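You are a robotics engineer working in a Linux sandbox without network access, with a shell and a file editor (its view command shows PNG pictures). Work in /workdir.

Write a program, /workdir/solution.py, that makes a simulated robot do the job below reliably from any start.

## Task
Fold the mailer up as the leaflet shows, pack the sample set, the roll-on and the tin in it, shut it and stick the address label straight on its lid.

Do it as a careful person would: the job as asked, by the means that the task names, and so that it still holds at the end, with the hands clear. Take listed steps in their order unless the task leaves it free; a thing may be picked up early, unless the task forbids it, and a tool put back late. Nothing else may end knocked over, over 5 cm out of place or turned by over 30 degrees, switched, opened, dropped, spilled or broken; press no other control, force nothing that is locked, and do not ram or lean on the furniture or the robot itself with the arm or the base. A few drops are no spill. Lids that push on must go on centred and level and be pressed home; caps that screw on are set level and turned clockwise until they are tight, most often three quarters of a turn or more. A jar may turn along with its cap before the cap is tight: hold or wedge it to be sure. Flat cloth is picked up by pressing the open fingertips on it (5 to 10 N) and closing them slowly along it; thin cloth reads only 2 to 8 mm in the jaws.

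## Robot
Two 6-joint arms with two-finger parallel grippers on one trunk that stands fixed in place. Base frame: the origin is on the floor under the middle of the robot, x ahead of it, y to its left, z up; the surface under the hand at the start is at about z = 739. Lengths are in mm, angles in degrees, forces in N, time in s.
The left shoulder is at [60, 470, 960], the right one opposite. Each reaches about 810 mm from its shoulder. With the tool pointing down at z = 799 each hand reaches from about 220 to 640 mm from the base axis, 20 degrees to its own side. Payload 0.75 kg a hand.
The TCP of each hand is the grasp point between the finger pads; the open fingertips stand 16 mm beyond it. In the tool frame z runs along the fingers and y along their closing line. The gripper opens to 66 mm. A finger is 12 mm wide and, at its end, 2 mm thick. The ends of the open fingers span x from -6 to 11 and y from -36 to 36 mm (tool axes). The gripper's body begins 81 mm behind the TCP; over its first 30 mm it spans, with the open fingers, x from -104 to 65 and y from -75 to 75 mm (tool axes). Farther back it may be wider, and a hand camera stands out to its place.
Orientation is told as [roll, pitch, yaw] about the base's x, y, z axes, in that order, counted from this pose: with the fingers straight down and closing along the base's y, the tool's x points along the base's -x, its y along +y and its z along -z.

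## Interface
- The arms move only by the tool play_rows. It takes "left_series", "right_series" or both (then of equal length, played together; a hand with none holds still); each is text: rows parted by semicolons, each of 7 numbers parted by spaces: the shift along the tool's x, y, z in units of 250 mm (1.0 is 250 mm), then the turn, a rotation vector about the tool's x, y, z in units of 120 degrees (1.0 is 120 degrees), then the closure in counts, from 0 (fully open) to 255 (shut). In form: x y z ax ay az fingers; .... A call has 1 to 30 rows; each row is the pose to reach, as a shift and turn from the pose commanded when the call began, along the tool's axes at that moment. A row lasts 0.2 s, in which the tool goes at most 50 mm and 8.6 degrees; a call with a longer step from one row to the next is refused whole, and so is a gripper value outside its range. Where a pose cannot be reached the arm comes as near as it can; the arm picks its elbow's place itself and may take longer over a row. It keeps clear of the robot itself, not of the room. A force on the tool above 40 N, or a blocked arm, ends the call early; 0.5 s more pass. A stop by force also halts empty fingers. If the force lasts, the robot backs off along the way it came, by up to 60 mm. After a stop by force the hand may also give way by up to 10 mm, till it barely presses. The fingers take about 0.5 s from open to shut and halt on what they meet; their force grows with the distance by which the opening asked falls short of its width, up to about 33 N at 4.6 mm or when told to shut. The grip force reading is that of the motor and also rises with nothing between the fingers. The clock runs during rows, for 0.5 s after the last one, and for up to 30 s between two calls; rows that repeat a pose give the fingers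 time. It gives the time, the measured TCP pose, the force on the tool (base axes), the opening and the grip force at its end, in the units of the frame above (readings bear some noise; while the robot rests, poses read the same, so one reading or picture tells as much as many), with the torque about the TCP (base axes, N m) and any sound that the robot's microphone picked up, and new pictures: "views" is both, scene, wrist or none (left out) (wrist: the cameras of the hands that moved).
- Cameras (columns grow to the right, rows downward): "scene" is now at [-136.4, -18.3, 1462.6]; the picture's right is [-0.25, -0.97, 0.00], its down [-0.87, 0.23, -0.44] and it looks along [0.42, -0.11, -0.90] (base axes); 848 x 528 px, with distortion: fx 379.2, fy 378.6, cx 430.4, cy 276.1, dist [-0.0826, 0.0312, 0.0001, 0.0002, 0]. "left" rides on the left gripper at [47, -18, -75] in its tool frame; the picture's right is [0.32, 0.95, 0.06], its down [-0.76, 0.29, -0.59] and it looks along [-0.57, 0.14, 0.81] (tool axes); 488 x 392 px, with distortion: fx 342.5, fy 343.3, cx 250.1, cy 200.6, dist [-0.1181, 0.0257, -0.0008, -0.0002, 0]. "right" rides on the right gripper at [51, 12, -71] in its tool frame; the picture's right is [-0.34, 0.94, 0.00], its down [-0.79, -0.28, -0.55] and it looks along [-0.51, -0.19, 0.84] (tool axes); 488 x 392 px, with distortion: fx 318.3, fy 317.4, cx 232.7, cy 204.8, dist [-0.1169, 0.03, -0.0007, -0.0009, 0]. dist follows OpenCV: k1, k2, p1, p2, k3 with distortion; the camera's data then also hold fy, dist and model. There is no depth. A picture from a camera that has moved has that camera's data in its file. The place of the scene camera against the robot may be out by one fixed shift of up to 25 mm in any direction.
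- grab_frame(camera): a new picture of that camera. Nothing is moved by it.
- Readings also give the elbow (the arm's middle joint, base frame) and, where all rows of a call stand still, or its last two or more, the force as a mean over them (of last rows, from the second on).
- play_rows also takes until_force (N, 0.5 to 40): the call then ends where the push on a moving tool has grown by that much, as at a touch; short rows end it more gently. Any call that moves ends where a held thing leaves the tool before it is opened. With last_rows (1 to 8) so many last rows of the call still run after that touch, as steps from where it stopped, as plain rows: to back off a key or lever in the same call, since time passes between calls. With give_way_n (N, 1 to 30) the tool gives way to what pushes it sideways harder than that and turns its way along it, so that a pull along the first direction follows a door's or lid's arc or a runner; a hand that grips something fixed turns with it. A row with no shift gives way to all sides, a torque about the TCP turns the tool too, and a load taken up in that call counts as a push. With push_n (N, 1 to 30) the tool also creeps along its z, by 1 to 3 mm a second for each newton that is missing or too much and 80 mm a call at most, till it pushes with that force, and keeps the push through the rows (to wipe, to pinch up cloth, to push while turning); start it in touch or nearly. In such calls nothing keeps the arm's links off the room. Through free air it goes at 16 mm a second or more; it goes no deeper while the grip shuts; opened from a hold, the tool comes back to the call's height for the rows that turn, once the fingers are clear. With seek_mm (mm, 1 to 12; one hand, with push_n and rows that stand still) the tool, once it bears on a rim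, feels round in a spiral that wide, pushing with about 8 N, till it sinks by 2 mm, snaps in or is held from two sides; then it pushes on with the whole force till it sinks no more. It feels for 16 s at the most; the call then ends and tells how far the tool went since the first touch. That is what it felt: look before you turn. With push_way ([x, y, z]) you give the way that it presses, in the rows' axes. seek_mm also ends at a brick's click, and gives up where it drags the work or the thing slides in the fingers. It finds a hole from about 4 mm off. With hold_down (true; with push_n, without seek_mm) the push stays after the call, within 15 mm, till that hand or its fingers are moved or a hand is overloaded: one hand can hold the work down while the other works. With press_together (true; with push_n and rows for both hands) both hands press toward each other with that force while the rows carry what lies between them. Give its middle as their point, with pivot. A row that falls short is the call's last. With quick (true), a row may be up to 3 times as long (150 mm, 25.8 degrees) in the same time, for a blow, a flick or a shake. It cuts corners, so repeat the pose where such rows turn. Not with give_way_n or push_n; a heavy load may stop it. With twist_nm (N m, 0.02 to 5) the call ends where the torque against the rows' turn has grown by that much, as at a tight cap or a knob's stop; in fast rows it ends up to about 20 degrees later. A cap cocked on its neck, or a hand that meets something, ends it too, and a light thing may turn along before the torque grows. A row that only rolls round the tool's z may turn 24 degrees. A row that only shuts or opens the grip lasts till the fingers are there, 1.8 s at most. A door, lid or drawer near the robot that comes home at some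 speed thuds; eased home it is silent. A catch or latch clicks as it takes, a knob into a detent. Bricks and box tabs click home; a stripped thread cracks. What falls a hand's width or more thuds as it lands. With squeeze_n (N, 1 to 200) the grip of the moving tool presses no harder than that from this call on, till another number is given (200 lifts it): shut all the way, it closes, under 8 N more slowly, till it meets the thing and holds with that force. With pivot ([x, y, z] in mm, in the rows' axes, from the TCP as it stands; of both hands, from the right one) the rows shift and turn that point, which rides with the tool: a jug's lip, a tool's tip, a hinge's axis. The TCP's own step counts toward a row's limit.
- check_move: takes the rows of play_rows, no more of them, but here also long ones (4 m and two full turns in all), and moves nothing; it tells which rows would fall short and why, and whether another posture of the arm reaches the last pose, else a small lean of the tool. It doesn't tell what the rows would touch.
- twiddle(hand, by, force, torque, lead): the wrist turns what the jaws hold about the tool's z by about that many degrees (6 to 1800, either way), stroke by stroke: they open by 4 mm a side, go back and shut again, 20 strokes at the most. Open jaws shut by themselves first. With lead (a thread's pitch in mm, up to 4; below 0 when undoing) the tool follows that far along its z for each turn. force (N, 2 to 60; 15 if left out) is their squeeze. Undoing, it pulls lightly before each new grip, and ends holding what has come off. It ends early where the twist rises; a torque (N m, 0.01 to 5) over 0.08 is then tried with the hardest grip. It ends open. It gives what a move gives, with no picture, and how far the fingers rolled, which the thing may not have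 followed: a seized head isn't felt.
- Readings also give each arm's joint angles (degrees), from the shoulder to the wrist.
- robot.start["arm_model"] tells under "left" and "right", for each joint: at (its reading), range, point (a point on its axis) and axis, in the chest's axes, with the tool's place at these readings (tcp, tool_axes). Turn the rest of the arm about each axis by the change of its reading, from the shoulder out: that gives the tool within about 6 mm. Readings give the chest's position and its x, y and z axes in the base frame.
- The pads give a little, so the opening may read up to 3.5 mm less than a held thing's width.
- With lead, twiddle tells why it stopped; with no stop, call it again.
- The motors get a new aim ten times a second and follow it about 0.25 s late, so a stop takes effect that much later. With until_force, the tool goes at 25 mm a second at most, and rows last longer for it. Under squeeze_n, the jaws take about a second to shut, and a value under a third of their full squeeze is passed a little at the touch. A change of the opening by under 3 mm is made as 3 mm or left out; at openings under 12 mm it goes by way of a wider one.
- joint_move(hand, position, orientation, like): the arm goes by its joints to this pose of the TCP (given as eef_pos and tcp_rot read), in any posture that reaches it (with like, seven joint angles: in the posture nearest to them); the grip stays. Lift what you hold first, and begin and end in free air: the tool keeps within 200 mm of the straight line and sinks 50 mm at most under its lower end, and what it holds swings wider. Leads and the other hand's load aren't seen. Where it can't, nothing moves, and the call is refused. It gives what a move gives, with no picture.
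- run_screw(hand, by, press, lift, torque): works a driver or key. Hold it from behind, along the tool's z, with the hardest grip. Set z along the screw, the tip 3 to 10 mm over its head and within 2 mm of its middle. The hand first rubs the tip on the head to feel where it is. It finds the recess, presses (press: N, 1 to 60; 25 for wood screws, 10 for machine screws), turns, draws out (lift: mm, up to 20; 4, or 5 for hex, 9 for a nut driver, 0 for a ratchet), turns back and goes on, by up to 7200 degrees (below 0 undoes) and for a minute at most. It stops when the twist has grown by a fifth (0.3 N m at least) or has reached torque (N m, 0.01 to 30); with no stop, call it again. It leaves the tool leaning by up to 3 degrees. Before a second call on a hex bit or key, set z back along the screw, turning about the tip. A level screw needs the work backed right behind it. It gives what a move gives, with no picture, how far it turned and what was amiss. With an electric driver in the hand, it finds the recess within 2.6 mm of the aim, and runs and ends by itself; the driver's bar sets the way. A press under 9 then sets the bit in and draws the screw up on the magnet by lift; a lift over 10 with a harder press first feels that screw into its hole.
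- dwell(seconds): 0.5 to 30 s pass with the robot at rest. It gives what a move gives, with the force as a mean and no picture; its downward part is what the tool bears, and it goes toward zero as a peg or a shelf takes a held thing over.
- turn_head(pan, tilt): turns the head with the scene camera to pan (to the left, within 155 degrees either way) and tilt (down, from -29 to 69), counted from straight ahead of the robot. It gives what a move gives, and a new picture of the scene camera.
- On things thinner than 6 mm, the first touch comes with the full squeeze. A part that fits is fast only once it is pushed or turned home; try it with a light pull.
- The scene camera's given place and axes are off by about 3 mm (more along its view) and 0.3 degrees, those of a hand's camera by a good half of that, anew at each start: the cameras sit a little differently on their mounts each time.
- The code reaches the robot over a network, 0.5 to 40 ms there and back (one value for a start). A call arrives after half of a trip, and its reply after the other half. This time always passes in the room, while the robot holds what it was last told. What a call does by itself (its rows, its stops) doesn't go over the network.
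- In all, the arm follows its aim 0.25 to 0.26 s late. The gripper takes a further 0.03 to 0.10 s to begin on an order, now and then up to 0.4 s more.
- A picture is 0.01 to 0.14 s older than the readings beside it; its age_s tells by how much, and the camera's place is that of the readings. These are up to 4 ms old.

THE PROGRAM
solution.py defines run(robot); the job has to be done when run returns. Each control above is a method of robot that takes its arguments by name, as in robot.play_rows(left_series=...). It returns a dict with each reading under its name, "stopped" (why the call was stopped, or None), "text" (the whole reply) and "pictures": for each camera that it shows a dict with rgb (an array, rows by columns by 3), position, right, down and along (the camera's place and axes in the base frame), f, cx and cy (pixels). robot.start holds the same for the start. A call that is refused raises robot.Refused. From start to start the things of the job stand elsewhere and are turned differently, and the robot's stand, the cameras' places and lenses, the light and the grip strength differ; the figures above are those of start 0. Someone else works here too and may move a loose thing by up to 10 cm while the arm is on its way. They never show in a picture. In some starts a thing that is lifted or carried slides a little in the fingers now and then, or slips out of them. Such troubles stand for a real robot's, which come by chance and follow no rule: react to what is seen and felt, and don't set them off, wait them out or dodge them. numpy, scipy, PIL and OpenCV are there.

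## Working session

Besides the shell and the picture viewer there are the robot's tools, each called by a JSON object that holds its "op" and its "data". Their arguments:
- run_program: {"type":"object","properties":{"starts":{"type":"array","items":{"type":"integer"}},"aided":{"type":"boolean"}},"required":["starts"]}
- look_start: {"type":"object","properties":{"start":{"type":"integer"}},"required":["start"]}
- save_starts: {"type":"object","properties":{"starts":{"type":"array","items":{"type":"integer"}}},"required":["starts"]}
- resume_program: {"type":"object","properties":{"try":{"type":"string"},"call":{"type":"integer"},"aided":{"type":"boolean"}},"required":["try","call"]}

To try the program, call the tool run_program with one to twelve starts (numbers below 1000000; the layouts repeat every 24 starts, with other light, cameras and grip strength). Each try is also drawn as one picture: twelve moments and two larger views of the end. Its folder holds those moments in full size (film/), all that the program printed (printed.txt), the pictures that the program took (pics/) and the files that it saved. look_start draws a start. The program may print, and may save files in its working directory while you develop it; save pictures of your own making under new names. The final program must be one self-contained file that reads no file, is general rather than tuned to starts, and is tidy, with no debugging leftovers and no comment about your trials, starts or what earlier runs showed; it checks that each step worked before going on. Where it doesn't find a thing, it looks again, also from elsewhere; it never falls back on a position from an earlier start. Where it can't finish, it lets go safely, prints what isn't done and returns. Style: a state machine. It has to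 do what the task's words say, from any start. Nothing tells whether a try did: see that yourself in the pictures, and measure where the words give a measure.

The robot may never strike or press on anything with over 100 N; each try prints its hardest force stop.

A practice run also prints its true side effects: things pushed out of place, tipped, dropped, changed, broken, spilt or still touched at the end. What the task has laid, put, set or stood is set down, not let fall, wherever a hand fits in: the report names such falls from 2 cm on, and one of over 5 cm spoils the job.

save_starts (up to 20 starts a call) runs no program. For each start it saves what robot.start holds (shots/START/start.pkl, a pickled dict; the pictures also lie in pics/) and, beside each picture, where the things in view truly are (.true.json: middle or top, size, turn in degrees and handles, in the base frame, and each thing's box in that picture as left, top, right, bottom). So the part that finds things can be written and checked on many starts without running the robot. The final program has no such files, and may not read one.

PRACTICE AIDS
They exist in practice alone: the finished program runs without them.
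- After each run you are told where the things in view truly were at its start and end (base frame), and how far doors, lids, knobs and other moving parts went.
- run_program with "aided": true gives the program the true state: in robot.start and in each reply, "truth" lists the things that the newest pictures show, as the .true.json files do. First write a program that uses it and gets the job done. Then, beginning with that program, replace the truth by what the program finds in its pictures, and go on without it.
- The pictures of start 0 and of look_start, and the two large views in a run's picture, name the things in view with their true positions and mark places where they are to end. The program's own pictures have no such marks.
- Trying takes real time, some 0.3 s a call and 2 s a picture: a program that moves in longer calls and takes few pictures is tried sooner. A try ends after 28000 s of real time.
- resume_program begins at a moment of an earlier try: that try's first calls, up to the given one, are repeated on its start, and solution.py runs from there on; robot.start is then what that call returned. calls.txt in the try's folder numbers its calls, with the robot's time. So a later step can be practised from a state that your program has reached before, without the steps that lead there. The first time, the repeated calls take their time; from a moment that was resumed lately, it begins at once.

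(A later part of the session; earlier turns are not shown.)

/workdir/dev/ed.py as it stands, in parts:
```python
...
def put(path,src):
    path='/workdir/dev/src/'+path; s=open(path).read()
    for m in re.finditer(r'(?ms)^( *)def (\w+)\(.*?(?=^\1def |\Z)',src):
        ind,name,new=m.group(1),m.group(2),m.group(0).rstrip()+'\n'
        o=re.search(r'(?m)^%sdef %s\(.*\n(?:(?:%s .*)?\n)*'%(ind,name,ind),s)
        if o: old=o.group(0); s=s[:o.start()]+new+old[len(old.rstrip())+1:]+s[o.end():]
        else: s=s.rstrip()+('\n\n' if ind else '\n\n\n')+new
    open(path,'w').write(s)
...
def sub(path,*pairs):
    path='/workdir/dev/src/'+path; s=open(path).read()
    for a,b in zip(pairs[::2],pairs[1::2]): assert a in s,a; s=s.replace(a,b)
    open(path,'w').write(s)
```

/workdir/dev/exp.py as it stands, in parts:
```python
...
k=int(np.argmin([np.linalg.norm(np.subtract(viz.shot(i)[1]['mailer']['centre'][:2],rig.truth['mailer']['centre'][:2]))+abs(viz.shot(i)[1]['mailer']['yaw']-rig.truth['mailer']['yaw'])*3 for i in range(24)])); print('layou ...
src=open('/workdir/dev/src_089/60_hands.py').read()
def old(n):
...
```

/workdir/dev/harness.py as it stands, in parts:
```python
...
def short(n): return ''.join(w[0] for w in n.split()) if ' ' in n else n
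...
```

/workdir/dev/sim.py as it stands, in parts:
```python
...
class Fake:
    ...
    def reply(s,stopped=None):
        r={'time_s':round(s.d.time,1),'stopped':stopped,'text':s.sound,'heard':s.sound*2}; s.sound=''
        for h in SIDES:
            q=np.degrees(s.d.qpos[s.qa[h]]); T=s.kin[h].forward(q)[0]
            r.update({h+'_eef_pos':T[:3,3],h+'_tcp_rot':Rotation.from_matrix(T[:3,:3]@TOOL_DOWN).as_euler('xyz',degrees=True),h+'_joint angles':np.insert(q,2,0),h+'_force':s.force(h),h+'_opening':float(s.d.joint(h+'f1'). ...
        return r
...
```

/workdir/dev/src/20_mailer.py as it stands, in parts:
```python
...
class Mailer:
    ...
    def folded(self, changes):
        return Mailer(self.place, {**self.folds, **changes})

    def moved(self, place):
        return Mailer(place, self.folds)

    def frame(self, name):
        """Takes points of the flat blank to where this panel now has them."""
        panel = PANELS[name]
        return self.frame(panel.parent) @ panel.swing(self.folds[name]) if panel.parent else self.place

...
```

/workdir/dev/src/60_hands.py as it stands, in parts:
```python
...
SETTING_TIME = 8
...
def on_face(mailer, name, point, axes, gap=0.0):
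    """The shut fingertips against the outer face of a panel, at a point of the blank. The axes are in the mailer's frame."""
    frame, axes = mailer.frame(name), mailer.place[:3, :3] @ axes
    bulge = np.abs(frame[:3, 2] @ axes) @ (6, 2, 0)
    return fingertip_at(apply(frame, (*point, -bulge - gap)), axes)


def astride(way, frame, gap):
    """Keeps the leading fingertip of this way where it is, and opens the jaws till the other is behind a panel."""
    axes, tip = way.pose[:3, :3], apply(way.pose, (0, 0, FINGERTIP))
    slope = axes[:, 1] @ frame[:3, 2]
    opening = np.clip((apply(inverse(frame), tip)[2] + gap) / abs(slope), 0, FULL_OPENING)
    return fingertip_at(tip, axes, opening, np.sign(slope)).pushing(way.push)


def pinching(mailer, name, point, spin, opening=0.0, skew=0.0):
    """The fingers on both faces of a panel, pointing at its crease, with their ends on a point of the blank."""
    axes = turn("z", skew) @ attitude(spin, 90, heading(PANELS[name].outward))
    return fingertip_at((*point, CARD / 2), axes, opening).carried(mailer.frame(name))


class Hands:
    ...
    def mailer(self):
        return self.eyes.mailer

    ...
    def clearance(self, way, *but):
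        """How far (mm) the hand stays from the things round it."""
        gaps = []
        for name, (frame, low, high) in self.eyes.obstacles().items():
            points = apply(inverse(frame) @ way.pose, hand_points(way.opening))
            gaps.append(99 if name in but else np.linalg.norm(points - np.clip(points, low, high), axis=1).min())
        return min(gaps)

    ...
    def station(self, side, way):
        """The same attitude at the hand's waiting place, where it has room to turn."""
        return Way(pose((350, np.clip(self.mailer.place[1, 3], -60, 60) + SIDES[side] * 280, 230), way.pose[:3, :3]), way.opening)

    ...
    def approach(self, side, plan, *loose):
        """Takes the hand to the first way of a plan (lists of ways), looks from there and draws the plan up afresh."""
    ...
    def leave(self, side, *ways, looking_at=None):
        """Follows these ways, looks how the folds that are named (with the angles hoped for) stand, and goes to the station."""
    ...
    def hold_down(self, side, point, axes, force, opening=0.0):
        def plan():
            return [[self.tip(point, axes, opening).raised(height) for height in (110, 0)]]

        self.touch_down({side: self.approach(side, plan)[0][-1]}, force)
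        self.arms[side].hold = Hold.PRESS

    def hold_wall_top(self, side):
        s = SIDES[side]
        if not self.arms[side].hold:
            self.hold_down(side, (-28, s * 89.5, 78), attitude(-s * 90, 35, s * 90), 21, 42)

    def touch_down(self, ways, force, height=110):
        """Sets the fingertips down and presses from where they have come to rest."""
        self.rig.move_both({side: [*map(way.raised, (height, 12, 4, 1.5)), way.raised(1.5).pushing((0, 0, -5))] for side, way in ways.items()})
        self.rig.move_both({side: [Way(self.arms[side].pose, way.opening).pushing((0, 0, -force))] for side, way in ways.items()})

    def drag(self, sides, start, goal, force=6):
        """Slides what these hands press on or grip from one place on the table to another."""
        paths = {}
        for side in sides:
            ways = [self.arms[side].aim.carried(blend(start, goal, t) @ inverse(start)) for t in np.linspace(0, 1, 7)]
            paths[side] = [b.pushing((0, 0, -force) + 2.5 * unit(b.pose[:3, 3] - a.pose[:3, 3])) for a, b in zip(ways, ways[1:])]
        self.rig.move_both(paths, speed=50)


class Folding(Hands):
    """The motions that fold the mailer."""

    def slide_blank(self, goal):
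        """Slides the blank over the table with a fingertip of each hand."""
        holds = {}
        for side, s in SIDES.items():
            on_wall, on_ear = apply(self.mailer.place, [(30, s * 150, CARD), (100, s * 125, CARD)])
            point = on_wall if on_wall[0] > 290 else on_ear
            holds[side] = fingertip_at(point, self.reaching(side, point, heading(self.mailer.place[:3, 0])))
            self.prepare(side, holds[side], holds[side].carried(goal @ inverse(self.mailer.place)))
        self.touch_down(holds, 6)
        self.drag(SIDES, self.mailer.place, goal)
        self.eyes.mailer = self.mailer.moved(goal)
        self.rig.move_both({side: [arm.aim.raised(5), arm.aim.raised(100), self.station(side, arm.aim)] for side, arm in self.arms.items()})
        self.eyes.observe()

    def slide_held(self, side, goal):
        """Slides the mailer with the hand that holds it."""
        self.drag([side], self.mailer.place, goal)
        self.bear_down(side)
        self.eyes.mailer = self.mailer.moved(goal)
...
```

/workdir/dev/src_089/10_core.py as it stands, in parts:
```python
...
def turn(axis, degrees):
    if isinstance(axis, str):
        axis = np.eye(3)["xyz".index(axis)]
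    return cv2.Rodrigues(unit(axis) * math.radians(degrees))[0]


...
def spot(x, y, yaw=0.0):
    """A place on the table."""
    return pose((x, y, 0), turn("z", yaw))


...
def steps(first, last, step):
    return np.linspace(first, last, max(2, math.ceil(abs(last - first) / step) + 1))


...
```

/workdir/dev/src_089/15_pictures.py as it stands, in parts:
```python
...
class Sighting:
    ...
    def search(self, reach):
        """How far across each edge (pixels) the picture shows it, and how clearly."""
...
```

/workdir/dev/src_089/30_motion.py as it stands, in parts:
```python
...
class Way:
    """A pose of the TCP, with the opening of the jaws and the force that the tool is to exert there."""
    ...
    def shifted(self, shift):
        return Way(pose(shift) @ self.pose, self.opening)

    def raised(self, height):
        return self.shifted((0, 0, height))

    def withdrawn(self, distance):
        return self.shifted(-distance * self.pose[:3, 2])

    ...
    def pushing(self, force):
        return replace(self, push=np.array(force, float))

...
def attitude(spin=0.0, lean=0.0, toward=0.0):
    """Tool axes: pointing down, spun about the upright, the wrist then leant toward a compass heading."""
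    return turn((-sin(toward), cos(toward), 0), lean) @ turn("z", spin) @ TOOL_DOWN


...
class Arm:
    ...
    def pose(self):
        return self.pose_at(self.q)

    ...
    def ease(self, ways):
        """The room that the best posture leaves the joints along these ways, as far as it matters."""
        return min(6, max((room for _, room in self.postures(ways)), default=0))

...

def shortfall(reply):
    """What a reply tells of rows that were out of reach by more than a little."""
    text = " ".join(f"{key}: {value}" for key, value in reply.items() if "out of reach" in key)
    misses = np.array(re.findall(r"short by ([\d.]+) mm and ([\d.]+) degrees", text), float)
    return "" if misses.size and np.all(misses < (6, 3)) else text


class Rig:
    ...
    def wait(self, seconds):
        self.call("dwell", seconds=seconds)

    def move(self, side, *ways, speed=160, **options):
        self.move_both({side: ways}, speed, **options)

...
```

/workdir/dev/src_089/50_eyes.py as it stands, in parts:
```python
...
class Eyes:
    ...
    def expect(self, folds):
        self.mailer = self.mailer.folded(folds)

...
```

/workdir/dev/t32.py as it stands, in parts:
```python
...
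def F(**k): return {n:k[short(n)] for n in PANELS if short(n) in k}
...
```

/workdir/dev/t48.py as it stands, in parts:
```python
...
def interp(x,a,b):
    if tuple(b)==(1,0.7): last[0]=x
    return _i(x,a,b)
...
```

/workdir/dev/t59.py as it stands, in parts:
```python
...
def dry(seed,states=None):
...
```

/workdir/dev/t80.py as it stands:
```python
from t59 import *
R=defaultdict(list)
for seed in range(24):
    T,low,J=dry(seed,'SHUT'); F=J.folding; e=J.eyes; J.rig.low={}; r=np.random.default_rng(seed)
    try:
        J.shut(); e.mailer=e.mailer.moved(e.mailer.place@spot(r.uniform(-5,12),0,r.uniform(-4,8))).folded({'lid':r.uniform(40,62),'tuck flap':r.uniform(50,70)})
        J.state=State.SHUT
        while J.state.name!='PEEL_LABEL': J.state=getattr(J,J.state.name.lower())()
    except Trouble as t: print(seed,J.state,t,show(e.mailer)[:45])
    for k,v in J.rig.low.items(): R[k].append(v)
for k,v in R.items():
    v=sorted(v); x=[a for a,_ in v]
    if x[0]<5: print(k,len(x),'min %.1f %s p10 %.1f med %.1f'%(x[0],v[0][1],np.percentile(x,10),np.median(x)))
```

```bash
cd /workdir/dev; grep -h "would meet" ../runs/091_start13[248]/out.txt | cut -c1-330 | head -4; grep -ho "out of reach[^}]*}" ../runs/0[6-8]*/out.txt | sed -E 's/[0-9.]+/N/g' | cut -c1-230 | sort | uniq -c | sort -rn | head -6
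cat > t81.py <<'EOF'
from t59 import *
T,low,J=dry(3,'SHUT'); F=J.folding; e=J.eyes; a=J.rig.arms['right']
for x,lid,tf in ((365,40,76),(365,55,57),(385,55,57),(365,62,70)):
    e.mailer=e.mailer.moved(spot(x,-10,0)).folded({'lid':lid,'tuck flap':tf}); o=''
    for spin in (90,-90):
        for skew in (-70,-85,-100):
            g=lambda f,o=0:pinching(e.mailer.folded({'lid':f}),'tuck flap',(284,-66),spin,o,skew)
            W=[g(lid,32).withdrawn(75),g(lid,32),*map(g,steps(lid,0,10))]
            o+=' | %d %d: c%.0f e%.0f'%(spin,skew,min(F.clearance(w,*PANELS) for w in W),a.ease([F.station('right',W[0]),*W]))
    print(x,lid,tf,o)
EOF
python3 t81.py
```

```text
  770 1213s raise_lid:394  {'right hand out of reach, approached as far as the arm can': "row 4 (row 4: the arm would meet the robot's body; short by 4.0 mm and 0.0 degrees)"} [R lag 42,-67,49 F 3,-4,8 o53]
  785 1242s raise_lid:394  {'right hand out of reach, approached as far as the arm can': "row 4 (row 4: the arm would meet the robot's body; short by 19.0 mm and 1.0 degrees)"} [R lag 0,0,0 F 1,-6,8 o37]RAISE_LID: the move was stopped: right hand out of reach, approached as far as the arm can: row 4 (row 4: the arm would meet th
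  787 1244s release:119  {'right hand out of reach, approached as far as the arm can': "row 1 (row 1: the arm would meet the robot's body; short by 24.0 mm and 1.0 degrees)"} [R lag 0,0,0 F 1,-1,7 o53]letting go: the move was stopped: right hand out of reach, approached as far as the arm can: row 1 (row 1: the arm would meet the
  789 1247s raise_lid:394  {'right hand out of reach, approached as far as the arm can': "row 4 (row 4: the arm would meet the robot's body; short by 16.0 mm and 0.0 degrees)"} [R lag 0,0,0 F 2,-2,6 o39]RAISE_LID: the move was stopped: right hand out of reach, approached as far as the arm can: row 4 (row 4: the arm would meet th
      6 out of reach, approached as far as the arm can': "row N (row N: the arm would meet the robot's body; short by N mm and N degrees)"}
      3 out of reach, approached as far as the arm can': "row N (row N: the arm can't take that pose from this posture; short by N mm and N degrees)"}
      1 out of reach, approached as far as the arm can': 'row N (row N: the arm would meet the other arm; short by N mm and N degrees)'}
365 40 76  | 90 -70: c0 e6 | 90 -85: c0 e6 | 90 -100: c37 e6 | -90 -70: c0 e6 | -90 -85: c47 e6 | -90 -100: c79 e6
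365 55 57  | 90 -70: c0 e6 | 90 -85: c0 e6 | 90 -100: c14 e6 | -90 -70: c0 e6 | -90 -85: c23 e6 | -90 -100: c54 e6
385 55 57  | 90 -70: c0 e6 | 90 -85: c0 e6 | 90 -100: c34 e6 | -90 -70: c0 e6 | -90 -85: c43 e6 | -90 -100: c74 e6
365 62 70  | 90 -70: c0 e6 | 90 -85: c0 e6 | 90 -100: c24 e6 | -90 -70: c0 e6 | -90 -85: c30 e6 | -90 -100: c54 e6
```

```bash
cd /workdir/dev; grep  "out of reach[^}]*}" ../runs/0[0-8]*/out.txt | sed -E "s/ hand out of reach, approached as far as the arm can//g; s/..\/runs\///; s/\/out.txt//" | cut -c1-250 | awk 'NR%1==0' | tail -22
```

```text
020_start0:61 110s each:90  {'right': 'row 4 (row 4: the arm would meet the other arm; short by 23.0 mm and 1.0 degrees)'} [R lag 0,0,0 F -11,-10,1 o65]Traceback (most recent call last):
021_start0:61 111s each:90 (395 43 0 y2.0 t0) fw:8 {'right': 'row 5 (row 5: the arm would meet the other arm; short by 7.0 mm and 0.0 degrees)'} [R lag 0,0,0 F -9,2,-7 o66]Traceback (most recent call last):
025_start0:76 132s each:90 fw:18 {'right': 'row 2 (row 2: the arm would meet the other arm; short by 11.0 mm and 1.0 degrees)'} [R lag 0,0,0 F 5,10,-2 o66]Traceback (most recent call last):
031_start0:206 298s <module>:18 (425 81 2 y-14.0 t1) lid:5 tf:-2 rwt:60 rlw:-3 {'left': 'row 12 (row 12: the arm would meet the other arm; short by 18.0 mm and 0.0 degrees)'} [L lag 0,0,0 F -1,11,11 o0]Traceback (most recent call last):
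050_start0:404 614s <module>:17  {'right': "row 2 (row 2: the arm would meet the robot's body; short by 5.0 mm and 0.0 degrees)"} [R lag 0,0,0 F 1,5,-2 o15]Traceback (most recent call last):
054_start9:  480 774s latch_side:365 (384 -107 y9) low:50 {'left': 'row 1 (row 1: the arm would meet the other arm; short by 10.0 mm and 1.0 degrees)'} [L lag 0,0,0 F 2,1,3 o2]ROLL_LEFT_SIDE: the move was stopped: left
054_start9:  482 776s release:88  {'left': 'row 1 (row 1: the arm would meet the other arm; short by 37.0 mm and 1.0 degrees)'} [L lag 0,0,0 F -2,6,1 o38]letting go: the move was stopped: left
054_start9:  484 778s release:88  {'left': 'row 1 (row 1: the arm would meet the other arm; short by 39.0 mm and 1.0 degrees)'} [L lag 0,0,0 F -4,12,3 o52]letting go: the move was stopped: left
054_start9:  486 780s release:88  {'left': 'row 1 (row 1: the arm would meet the other arm; short by 40.0 mm and 1.0 degrees)'} [L lag 0,0,0 F 1,10,4 o64]letting go: the move was stopped: left
059_start3:  547 955s twist:344 (380 -26 y4) llw:37 samp(387,-83,10 y-170 t0) roll(379,32,10 y2 t0) tin(378,-30,10 y-165 t0) {'left': "row 12 (row 12: the arm can't take that pose from this posture; short by 3.0 mm and 1.0 degrees)"} [L lag 0,0,0 F 5
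059_start3:  555 967s twist:344 (373 -23 y8) llw:31 samp(384,-79,10 y-166 t0) roll(366,35,10 y6 t0) tin(370,-27,10 y-161 t0) {'left': "row 11 (row 11: the arm can't take that pose from this posture; short by 4.0 mm and 2.0 degrees)"} [L lag 0,0,0 F 4
059_start3:  563 978s twist:344 (368 -21 y11) llw:27 samp(381,-76,10 y-163 t0) roll(356,37,10 y9 t0) tin(364,-24,10 y-157 t0) {'left': "row 9 (row 9: the arm can't take that pose from this posture; short by 13.0 mm and 5.0 degrees)"} [L lag 0,0,0 F 4
063_start26:  107 157s draw_nearer:155 samp(473,59,8 y-124 t0) {'left': "row 4 (row 4: the arm can't take that pose from this posture; short by 20.0 mm and 0.0 degrees)"} [L lag 0,0,0 F 5,-5,-3 o0]LAY_OUT: the move was stopped: left: row 4 (row 4: th
063_start27:  181 230s crank_back_ear:179 lbe:37 {'left': 'row 9 (row 9: the arm would meet the other arm; short by 4.0 mm and 1.0 degrees)'} [L lag 0,7,-9 F -4,16,7 o66]
065_start35:  270 372s lift_front_wall:222  {'right': "row 4 (row 4: the arm would meet the robot's body; short by 7.0 mm and 0.0 degrees)"} [R lag 0,0,0 F 0,-1,2 o66]START_FRONT_WALL: the move was stopped: right: row 4 (row 4: the arm would meet the
065_start35:  287 394s lift_front_wall:222  {'right': "row 4 (row 4: the arm would meet the robot's body; short by 8.0 mm and 0.0 degrees)"} [R lag 0,0,0 F 1,0,1 o66]START_FRONT_WALL: the move was stopped: right: row 4 (row 4: the arm would meet the 
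065_start35:  304 415s lift_front_wall:222  {'right': "row 4 (row 4: the arm would meet the robot's body; short by 3.0 mm and 0.0 degrees)"} [R lag -3,-2,2 F -1,-2,1 o66]
065_start50:  108 160s draw_nearer:162  {'left': "row 4 (row 4: the arm can't take that pose from this posture; short by 19.0 mm and 1.0 degrees)"} [L lag 0,0,0 F 5,-4,-3 o0]LAY_OUT: the move was stopped: left: row 4 (row 4: the arm can't take that p
065_start59:  264 358s lift_front_wall:222  {'right': "row 4 (row 4: the arm would meet the robot's body; short by 5.0 mm and 0.0 degrees)"} [R lag 0,0,2 F 0,-2,3 o66]
073_start74:  128 182s draw_nearer:165  {'left': "row 4 (row 4: the arm can't take that pose from this posture; short by 8.0 mm and 0.0 degrees)"} [L lag 0,0,0 F 5,-5,-4 o0]LAY_OUT: the move was stopped: left: row 4 (row 4: the arm can't take that po
075_start19:  222 307s lift_front_wall:235  {'right': "row 4 (row 4: the arm would meet the robot's body; short by 3.0 mm and 0.0 degrees)"} [R lag 1,-3,1 F 2,1,1 o66]
088_start235:  230 324s lift_front_wall:239  {'right': "row 4 (row 4: the arm would meet the robot's body; short by 4.0 mm and 0.0 degrees)"} [R lag 0,-1,3 F 0,0,2 o66]
```

```bash
cd /workdir/dev; cat > e_.py <<'EOF'
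from ed import *
put('30_motion.py','''def shortfall(reply, last_row):
    """What a reply tells of a row that was out of reach, unless that was the last row and it fell only a little short."""
    text = " ".join(f"{key}: {value}" for key, value in reply.items() if "out of reach" in key)
    miss = re.search(rf"\\(row {last_row}:.*short by ([\\d.]+) mm and ([\\d.]+) degrees", text)
    return "" if miss and float(miss[1]) < 6 and float(miss[2]) < 3 else text
''')
sub('30_motion.py','shortfall(reply)\n','shortfall(reply, len(lines))\n')
put('60_hands.py','''    def hold_wall_top(self, side):
        """Presses two fingertips on a side wall's top. The left hand leans far enough for the lid's wing to pass it."""
        s, lean = SIDES[side], {"left": 52, "right": 35}[side]
        if not self.arms[side].hold:
            self.hold_down(side, (-28, s * (94.6 - 6 * cos(lean)), 74.5 + 6 * sin(lean)), attitude(-s * 90, lean, s * 90), 20, 42)

    def raise_lid(self):
        """Takes a half-shut lid by its tuck flap and bends it back upright."""
        def grip(fold, opening=0.0):
            return pinching(self.mailer.folded({"lid": fold}), "tuck flap", (288, -66), -90, opening, -97)

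        def plan():
            rest = self.mailer.folds["lid"]
            return [grip(rest, 28).withdrawn(75), grip(rest, 28)], list(map(grip, steps(rest, 0, 5)))

        near, up = self.approach("right", plan, "lid", "tuck flap")
        self.rig.move("right", *near, up[0], *up, speed=80)
        self.rig.wait(SETTING_TIME)
        free = grip(8, 28)
        self.leave("right", grip(8), free, free.withdrawn(80), looking_at={"lid": 12})

    def lid_axes(self, fold):
        return turn("y", np.interp(fold, (0, 55, 68, 90), (0, -20, -20, 10))) @ attitude(90, 40, -90)

    def on_lid(self, fold):
        way = on_face(self.mailer.folded({"lid": fold}), "lid", (198, -35), self.lid_axes(fold))
        return Way(way.pose @ pose((0, FULL_OPENING / 2, 0)), FULL_OPENING)

    def tuck_in(self):
        """With one finger on the tuck flap and one behind the lid, bends the flap right over and leads it in behind the front wall."""
        def fork(lid, tuck, gap=0.0):
            mailer = self.mailer.folded({"lid": lid, "tuck flap": tuck})
            leading = on_face(mailer, "tuck flap", (284, -35), self.lid_axes(lid), gap)
            return astride(leading, mailer.frame("lid"), np.interp(tuck, (70, 100), (8, 1)) + gap)

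        def plan():
            lid, tuck = self.mailer.folds["lid"], self.mailer.folds["tuck flap"]
            keys = np.array([(lid, tuck), (np.clip(lid + 10, 25, 38), max(tuck, 80)), (40, 104), (46, 121), (61, 121), (67, 108)])
            above = fork(lid, tuck, 10)
            return ([above.withdrawn(60).shifted((0, -80, 0)), above.withdrawn(50), above],
                    [fork(*(a + (b - a) * t)) for a, b in zip(keys, keys[1:]) for t in (1 / 3, 2 / 3, 1)], [self.on_lid(92)])

        near, lead, _ = self.approach("right", plan, "tuck flap")
        self.rig.move("right", *near)
        self.rig.move("right", *lead, self.on_lid(72), self.on_lid(76), speed=60)

    def press_lid(self):
        if gap(self.arms["right"].pose, self.on_lid(76).pose)[0] > 30:
            self.approach("right", lambda: [[self.on_lid(76).raised(70), self.on_lid(92)]])
        level = 181 - self.mailer.folds["back wall"]
        self.rig.move("right", *map(self.on_lid, steps(76, level, 4)), self.on_lid(level).pushing((0, 0, -8)), speed=60)
        self.rig.wait(SETTING_TIME)
        self.eyes.expect({"left lid wing": 90, "right lid wing": 90})
        self.leave("right", self.on_lid(level).raised(10), self.on_lid(70).raised(65), looking_at={"lid": 91, "tuck flap": 89})
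''')
EOF
python3 e_.py; sed -i 's/range(24)/range(16)/' t80.py; python3 t80.py; for r in 132:112:124 135:450:480 136:92:100 138:505:545; do IFS=: read s a b <<< $r; echo == $s; ./show 091_start$s $a $b 150 | grep -v " q \|release\|recover" | sed -E 's/ [lr](wt|iw)[-+:][0-9]+//g' | head -24; done
```

```text
== 132
# 112 lay_out:91 (282 -128 y2)  ERR 0,0,0 
# 113_scene sample set (504 108 y68) ERR -2,1,-1
# 113_scene roll-on (509 237 y125) ERR -2,1,0
# 113_scene tin (265 204 y0) ERR -1,1,0
  115 155s come_over:120  [L lag 0,-2,-1 F -8,5,1 o66]
# 117_left sample set (506 108 y69) ERR 0,1,0
  118 157s pick_up:183 samp(457,117,8 y-109 t0) [L lag -3,-3,-1 F -8,6,2 o66]
  119 158s pick_up:184 samp(417,126,8 y-110 t0) [L lag 0,-2,0 F -7,4,2 o66]
  120 159s pick_up:186  [L lag 2,-2,0 F 2,-2,1 o54]
  121 161s pick_up:187 LAY_OUT: the sample set is not between the fingers
== 135
# 450_scene sample set 
# 450_scene roll-on (566 252 y91) ERR 1,2,1
# 450_scene tin (498 247 y125) ERR 1,2,0
  452 771s come_over:120  [L lag 0,0,0 F -5,2,1 o65]
# 454_left tin (498 246 y125) ERR 1,0,0
  455 773s pick_up:183 tin(482,243,8 y-33 t0) [L lag 0,2,1 F -5,3,1 o65]
  456 774s pick_up:184 tin(445,237,8 y-33 t0) [L lag 0,2,0 F -3,2,2 o65]
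  457 775s pick_up:186  [L lag 2,1,0 F -4,2,3 o35]
  458 777s pick_up:187 PACK: the tin is not between the fingers
## 461 781s PACK 
# 462 put_in_place:199 (381 -16 y0) ERR 0,0,0
# 463_scene sample set 
# 463_scene roll-on (565 252 y91) ERR 0,2,1
# 463_scene tin 
  465 786s come_over:120  [L lag 0,-2,0 F -3,2,1 o66]
# 467_left tin (446 237 y0) ERR 0,0,0
  468 788s pick_up:183  [L lag -2,0,0 F -4,3,1 o66]
  469 789s pick_up:184  [L lag -2,0,-2 F -2,3,3 o66]
  470 790s pick_up:186  [L lag 0,0,-2 F -4,2,1 o49]
  471 792s pick_up:187 tin(445,237,8 y-32 t0)
  472 793s carry:197 tin(445,237,40 y-33 t0) [L lag 0,0,0 F -1,0,-4 o49]
  473 795s carry:197 tin(447,233,8 y-26 t0) {'heard': 'thud'} (left tool) [L lag 0,0,0 F 0,0,0 o21]
  474 797s carry:201  [L lag 0,0,0 F 0,0,0 o0]PACK: the move was stopped: stopped in row 4 (left hand): the held thing left the tool; the commanded po
## 477 800s PACK 
== 136
# 092_scene sample set (408 212 y74) ERR 0,-1,0
# 092_scene roll-on (580 146 y-52) ERR 0,0,0
# 092_scene tin (319 199 y0) ERR 0,0,0
  94 129s come_over:120  [L lag 0,1,-1 F 1,-1,2 o66]
# 096_left sample set (408 213 y73) ERR 0,0,-1
  97 131s pick_up:183 samp(377,172,8 y-106 t0) [L lag -1,-1,-1 F -5,3,1 o66]
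  98 132s pick_up:184 samp(379,169,8 y-106 t0) [L lag 2,-3,9 F -8,8,20 o66]LAY_OUT: the fingers do not pass the sample set
== 138
# 505_scene roll-on (511 232 y127) ERR 0,0,2
  507 861s come_over:120  [L lag -2,-4,-2 F -4,2,2 o66]
# 509_left roll-on (516 237 y126) ERR 5,5,1
  510 863s pick_up:183  [L lag 3,-1,1 F 8,-5,-3 o43]
  511 864s pick_up:184  [L lag 2,2,9 F -9,6,16 o44]PACK: the fingers do not pass the roll-on
## 514 869s PACK 
# 515 put_in_place:199 (379 -6 y0) ERR 1,-1,0
# 516_scene roll-on (510 230 y125) ERR 1,-1,0
  518 873s come_over:120  [L lag -1,-4,0 F -9,5,0 o66]
# 520_left roll-on (518 239 y126) ERR 8,8,1
#! left pick_up:183 room j2 4 jump 21
  521 876s pick_up:183  [L lag 3,0,1 F 8,-4,-2 o43]
  522 877s pick_up:184  [L lag 2,2,10 F -10,7,16 o44]PACK: the fingers do not pass the roll-on
## 525 881s PACK 
# 526 put_in_place:199 (379 -6 y0) ERR 0,-1,0
# 527_scene roll-on (511 229 y125) ERR -1,0,0
#! left come_over:120 room j2 4 jump 13
  529 886s come_over:120  [L lag -1,-4,1 F -9,7,2 o66]
# 531_left roll-on (521 239 y126) ERR 9,9,1
#! left pick_up:183 room j2 4 jump 21
  532 888s pick_up:183  [L lag 0,-1,0 F 8,-5,-3 o44]
  533 889s pick_up:184 roll(514,229,6 y-55 t0) [L lag 1,0,9 F -9,6,15 o44]PACK: the fingers do not pass the roll-on
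## 536 894s PACK 
# 537 put_in_place:199 (379 -6 y0) ERR 0,-1,0
```

```bash
cd /workdir/dev; sed -n 1,275p src/70_carrying.py
```

```text
# ---------------------------------------------------------------- the goods and the label

TABLE = Grid((190, -200), (700, 460), 4)
GOODS_SQUEEZE = 12
PACKING_RAKES = (15, 21, 9)
PARKING_RAKES = (20, 10, 30, 0, 40, -15)
# Leans, and spins against their heading, at which the pads and not the fingers' smooth sides bear on a top: surely, and barely.
SLIDING_ATTITUDES = (((28, 35, 42), (180, 0, -90)), ((50, 62), (90, -90)))
SLIDING_FORCE = 10
PACKING_WIDTH = 152
PACKING_MIDDLE = 1
PACKING_TILT = 15
LABEL_SPOT = (2, -17)
LABEL_FREE_END = 26.7
PEELING_LEANS = range(65, 10, -5)
LID_HEIGHT = 72


def room_around(polygons):
    """How far (mm) each cell of the table is from the nearest of these outlines."""
    return np.minimum(cv2.distanceTransform(1 - TABLE.cover(polygons), cv2.DIST_L2, 5) * TABLE.step, 99)


def room_for(solid, yaw, room):
    """The least room under the solid, for each cell of the table on which it might be set."""
    footprint = Grid((-64, -64), (65, 65), TABLE.step).cover([solid.moved(spot(0, 0, yaw)).corners()])
    return cv2.erode(np.float32(room), footprint)


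def unwound(place):
    """The heading of a place, counted within the range through which the left wrist can roll."""
    return wrap(heading(place[:3, 0]) + 30) - 30


def lies_about(solid, place):
    """Whether a solid lies as near to a place as it could be put."""
    distance, angle = gap(solid.place, place)
    return distance < 10 and (solid.round or abs(wrap(angle, 180)) < 12)


def overstep(solid):
    """How far (mm) one of the packed goods juts into the room that the lid's wings and tuck flap need."""
    u, v, _ = solid.corners().T
    return max(np.abs(v).max() - 83, -u.min() - 52)


def swept(outlines, *places):
    """The outlines at many stages of a slide through these places."""
    return [apply(blend(a, b, t), np.insert(outline, 2, 0, 1))
            for a, b in zip(places, places[1:]) for t in np.linspace(0, 1, 12) for outline in outlines]


class Carrying(Hands):
    """The left hand's work with the goods."""

    def plan_parking(self, needed, wanted):
        """The moves that get all goods out of the room that is needed now and, if they can, out of that wanted later."""
        points, needed, wanted = TABLE.points(), room_around(needed), room_around(wanted)
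        to_leaflet = -15 - apply(inverse(self.eyes.leaflet), points)[..., 1]
        awkward = (np.interp(points[..., 0], (266, 274, 500, 540), (9000, 70, 20, 0)) + 9000 * (to_leaflet < 36)
                   + np.interp(apply(inverse(self.eyes.table_edge), points)[..., 1], (-50, -33, -29), (0, 30, 9000)))

        def in_the_way(solid):
            under = TABLE.cover([solid.corners()]) > 0
            return 9000 * (needed[under].min(initial=99) < 7) + 1500 * (wanted[under].min(initial=99) < 7)

        def spots(solid, others):
            room = np.minimum.reduce([needed, room_around(other.corners() for other in others) - 4, to_leaflet])
            for yaw, least_x in ((90, 0), (125, 305), (130, 592)):
                reach = np.linalg.norm(TABLE.xy + 60 * vec(cos(yaw), sin(yaw)) - self.arms["left"].shoulder, axis=-1)
                cost = (100 + awkward + 9000 * (points[..., 0] < least_x) + np.interp(reach, (450, 560, 572, 580), (0, 80, 300, 9000))
                        + np.interp(room_for(solid, yaw, room), (0, 7, 14, 30), (9000, 900, 30, 0))
                        + np.interp(room_for(solid, yaw, wanted), (8, 14), (1500, 0)))
                if cost.min() < 9000:
                    yield cost.min(), spot(*TABLE.xy.reshape(-1, 2)[cost.argmin()], yaw)

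        def plans(waiting, parked):
            yield sum(map(in_the_way, waiting.values())), []
            for name, solid in waiting.items():
                rest = {key: other for key, other in waiting.items() if key != name}
                for cost, place in spots(solid, [*rest.values(), *parked]):
                    more, moves = cheapest(plans(rest, [*parked, solid.moved(place)]))
                    yield cost + more, moves if lies_about(solid, place) else [(name, place), *moves]

        return cheapest(plans(self.eyes.goods, []))[1]

    def grasp(self, solid, rake):
        axes = attitude() @ turn("y", rake)
        return fingertip_at((0, 0, 3 + 6 * abs(sin(rake))), axes, min(solid.size[1] + 16, FULL_OPENING)).carried(solid.place)

    def viewpoint(self, way):
        """Back from a way and tipped, so that the hand's camera sees all that will lie between the fingers."""
        return Way(way.pose @ pose((0, 0, -160), turn("y", 12)) @ pose((0, 0, 75)), FULL_OPENING)

    def turning(self, solid, place, rake, point):
        """The ways that turn a grasped solid, at a point in the air, till it lies as at this place."""
        return [self.grasp(solid.moved(pose(point, turn("z", yaw))), rake) for yaw in np.linspace(unwound(solid.place), unwound(place), 3)]

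    def choose_grasp(self, name, solid, rakes, onward):
        """The hand's yaw against the solid, and its rake, with which it can be taken and carried along the onward ways."""
        arm, options = self.arms["left"], []
        yaws = itertools.product(range(0, 360, 20), [0]) if solid.round else itertools.product((0, 180), (0, -10, 10))
        for (yaw, skew), (rank, rake) in itertools.product(yaws, enumerate(rakes)):
            turned = solid.turned(yaw + skew)
            way = self.grasp(turned, rake)
            clearance = min(self.clearance(way, name), self.clearance(self.viewpoint(way), name))
            if clearance > 4 and arm.angles_for(way.pose, vec(30, 50, 70, 0, 50, 30 + unwound(turned.place)))[1] < 1:
                ways = [self.viewpoint(way), way, *onward(turned, rake)]
                turning = sum(gap(a.pose, b.pose)[1] for a, b in zip(ways, ways[1:]))
                options.append((rank + abs(skew) + turning / 60 - min(clearance, 15), (yaw + skew, rake), ways))
        options.sort(key=lambda option: option[0])
        return next((choice for _, choice, ways in options if self.can_come_over(*ways)), None)

    def can_come_over(self, way, *then):
        return self.arms["left"].can_follow([self.station("left", way), self.round_lid("left", way), way, *then])

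    def come_over(self, way, *then):
        """Takes the hand from its station to a way, round the mailer's upright lid."""
        self.prepare("left", self.round_lid("left", way), way, *then)
        self.rig.move("left", self.round_lid("left", way), way)

    def look_closely(self, name):
        """Finds one of the goods with the left hand's camera, or else from elsewhere. Tells if it lay as expected."""
        expected, picture = self.eyes.goods[name], self.eyes.picture("left")
        found = self.eyes.search_near(expected, picture, 40)
        if not found:
            self.leave("left", self.round_lid("left", self.arms["left"].aim))
        self.eyes.goods[name] = found or self.eyes.seek(name, expected, GOODS_AREA, "left", picture)
        return found

    def draw_nearer(self, name, rakes, onward):
        """Slides one of the goods with the fingertips to where it can be grasped, and gives that grasp."""
        solid, arm = self.eyes.goods[name], self.arms["left"]
        start = solid.place[:3, 3]
        low = [corners for corners in self.mailer.corners() if corners[:, 2].min() < 20]
        room = room_around(low + [other.corners() for key, other in self.eyes.goods.items() if key != name])
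        toward = heading(arm.shoulder - start[:2])

        def suits(goal, distance):
            stops = [solid.moved(blend(solid.place, goal, 1 + miss / distance)) for miss in (-12, 0)]
            return (room[TABLE.cover(swept([solid.outline], solid.place, goal)[4:]) > 0].min(initial=99) > 2
                    and apply(inverse(self.eyes.table_edge), goal[:3, 3])[1] < -35
                    and all(self.choose_grasp(name, stop, rakes, onward) for stop in stops))

        def touches(goal, leans, spins):
            """The fingertips on its middle or, where that is too near the robot's deck, on its far end."""
            far_end = max(apply(solid.place, np.outer((-1, 1), (solid.size[0] / 2 - 12, 0, 0))), key=lambda end: end[0])
            for point in np.add((start - 9 * unit(goal[:3, 3] - start), far_end), (0, 0, solid.height + 2)):
                for lean, spin, way in itertools.product(leans, spins, (toward, toward - 25, 95, 75, 45, 0)):
                    yield fingertip_at(point, attitude(way + spin, lean, way))

        def slides():
            swerves = (0, -25, 25, -50, 50, -90, 90, -135, 135, 180)
            for attitudes, distance, swerve in itertools.product(SLIDING_ATTITUDES, range(30, 181, 25), swerves):
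                goal = spot(distance * cos(toward + swerve), distance * sin(toward + swerve)) @ solid.place
                for way in touches(goal, *attitudes) if suits(goal, distance) else ():
                    there = way.carried(goal @ inverse(solid.place))
                    ways = [way.raised(110), *(way.toward(there, t) for t in np.linspace(0, 1, 5)), there.raised(60)]
                    if min(self.clearance(way, name) for way in ways) > 6 and self.can_come_over(*ways) and arm.keeps_wrist_bent(ways):
                        yield goal, ways

        goal, ways = next(slides(), (None, None))
        check(ways, f"the {name} lies where it cannot be grasped")
        self.come_over(*ways)
        self.touch_down({"left": ways[1]}, SLIDING_FORCE)
        self.drag(["left"], solid.place, goal, SLIDING_FORCE)
        self.eyes.goods[name] = solid.moved(goal)
        self.leave("left", arm.aim.raised(5), arm.aim.raised(60), self.round_lid("left", arm.aim.raised(60)))
        return self.choose_grasp(name, self.eyes.goods[name], rakes, onward)

    def pick_up(self, name, rakes, onward):
        """Shuts the fingers on one of the goods. Gives the ways from there on."""
        arm, choice = self.arms["left"], self.choose_grasp(name, self.eyes.goods[name], rakes, onward)
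        yaw, rake = choice or self.draw_nearer(name, rakes, onward)
        expected = self.eyes.goods[name]
        way = self.grasp(expected.turned(yaw), rake)
        self.come_over(self.viewpoint(way), way, *onward(expected.turned(yaw), rake))
        seen = self.look_closely(name)
        check(seen and gap(seen.place, expected.place)[0] < 25, f"the {name} does not lie where it was")
        way = self.grasp(seen.turned(yaw), rake)
        path = [way.opened(0) for way in (way, *onward(seen.turned(yaw), rake))]
        check(self.clearance(way, name) > 2 and arm.room(arm.q, [arm.aim, *path]) > 1, f"the {name} needs another grasp")
        self.rig.move("left", way.raised(30))
        self.rig.move("left", way.raised(8), way, speed=60)
        check(arm.lag[2] < 6, f"the fingers do not pass the {name}")
        self.rig.move("left", path[0], squeeze_n=GOODS_SQUEEZE)
        self.rig.wait(1)
        check(abs(arm.opening - seen.size[1]) < 7, f"the {name} is not between the fingers")
        return path

    def carry(self, name, path):
        """Carries what the fingers hold to the end of a path and lets go. If the hand is stopped, it sets it back."""
        arm, solid = self.arms["left"], self.eyes.goods[name]
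        width, arm.hold = arm.opening, Hold.GOODS
        for reached, way in enumerate(path[1:]):
            try:
                self.rig.move("left", way, speed=120 if reached < len(path) - 3 else 50)
                check(arm.opening > width / 2, f"the {name} has slipped out of the fingers")
            except Trouble:
                arm.hold = None
                self.rig.move("left", *[Way(arm.pose)] * 5)
                if arm.opening > width / 2:
                    self.rig.move("left", *path[reached::-1], speed=60)
                self.eyes.goods[name] = solid.moved(pose((*arm.pose[:2, 3], 0), solid.place[:3, :3]))
                raise
        arm.hold = None
        self.rig.move("left", path[-1].opened(width + 5.5), squeeze_n=FULL_SQUEEZE)

    def park(self, name, place):
        def onward(solid, rake):
            there = self.grasp(solid.moved(place), rake)
            middle = np.clip((solid.place + place)[:2, 3] / 2, (380, 0), (470, 400))
            return [self.grasp(solid, rake).raised(30), *self.turning(solid, place, rake, (*middle, 30)), *map(there.raised, (30, 8, -1))]

        self.carry(name, self.pick_up(name, PARKING_RAKES, onward))
        self.eyes.goods[name] = self.eyes.goods[name].moved(place)
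        way = self.arms["left"].aim
        self.rig.move("left", way.raised(30), self.viewpoint(way))
        if self.look_closely(name):
            self.leave("left", self.round_lid("left", self.viewpoint(way)))

    def next_lane(self, width):
        """Where in the mailer the next of the goods is let go. Beside a wall it is tilted, to keep the hand off that wall."""
        spans = sorted((solid.corners()[:, 1].min(), solid.corners()[:, 1].max()) for solid in self.eyes.packed.values())
        bounds = [-PACKING_WIDTH / 2, *itertools.chain(*spans), PACKING_WIDTH / 2]
        low, high = max(zip(bounds[::2], bounds[1::2]), key=lambda free: free[1] - free[0])
        if high - low < width + 11:
            return pose((0, 0, CARD + max(solid.height for solid in self.eyes.packed.values())), turn("z", 180))
        middle = max(high - width / 2, low + width / 2, key=abs) if len(self.eyes.goods) > 1 else (low + high) / 2
        side, tilt = np.sign(middle), np.interp(abs(middle) + width / 2, (54, PACKING_WIDTH / 2), (0, PACKING_TILT))
        return pose((PACKING_MIDDLE, middle - side * width / 2, CARD), turn("x", side * tilt)) @ spot(0, side * width / 2, 180)

    def pack(self, name):
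        lane = self.next_lane(self.eyes.goods[name].size[1])

        def onward(solid, rake):
            place, lifted = self.mailer.place @ lane, self.grasp(solid, rake).raised(30)
            there, beside = self.grasp(solid.moved(place), rake), apply(self.mailer.place, (-50, 222, 125))
            return [lifted, lifted.shifted((0, max(0, beside[1] - solid.place[1, 3]), 95)), *self.turning(solid, place, rake, beside),
                    there.shifted((-8, 0, 100)), *map(there.raised, (85, 8, -1))]

        self.carry(name, self.pick_up(name, PACKING_RAKES, onward))
        self.eyes.packed[name] = self.eyes.goods.pop(name).moved(spot(*lane[:2, 3]))
        self.rig.move("left", *map(self.arms["left"].aim.raised, (25, 90)))
        self.look_inside()

    def overlooking(self):
        return self.tip((-15, 35, 195), attitude(180) @ turn("y", 24), FULL_OPENING)

    def look_inside(self):
        self.rig.move("left", self.overlooking())
        self.eyes.look_inside()
        self.leave("left", self.overlooking())

    def draw_inward(self, name):
        """While one hand holds the mailer, the other's fingertips slide one of the packed goods off the walls."""
        solid = self.eyes.packed[name]
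        (u, v), yaw, limit = solid.place[:2, 3], heading(solid.place[:3, 0]), (PACKING_WIDTH - solid.size[1]) / 2 - 5
        side = "left" if v > 0 else "right"
        goal = spot(max(u, solid.size[0] / 2 - 45), np.clip(v, -limit, limit), yaw - (not solid.round) * np.clip(wrap(yaw, 180), -10, 10))
        axes = turn("x", SIDES[side] * np.interp(abs(v), (0, 50, 70), (-15, 0, 10))) @ attitude(180) @ turn("y", PACKING_RAKES[0])
        way = self.tip((np.clip(u, -8, 4), np.clip(v, -72, 72), CARD + solid.height + 2), axes)
        beside = way.shifted((-40, SIDES[side] * 150, 110))
        self.hold_wall_top(OTHER[side])
        self.prepare(side, beside, way.raised(110), way)
        self.rig.move(side, beside)
        self.touch_down({side: way}, 6)
        self.drag([side], self.mailer.place @ solid.place, self.mailer.place @ goal)
        self.eyes.packed[name] = solid.moved(goal)
        self.leave(side, *map(self.arms[side].aim.raised, (5, 110)), beside)
        self.release(OTHER[side])
        self.prepare("left", self.overlooking())
        self.look_inside()
```

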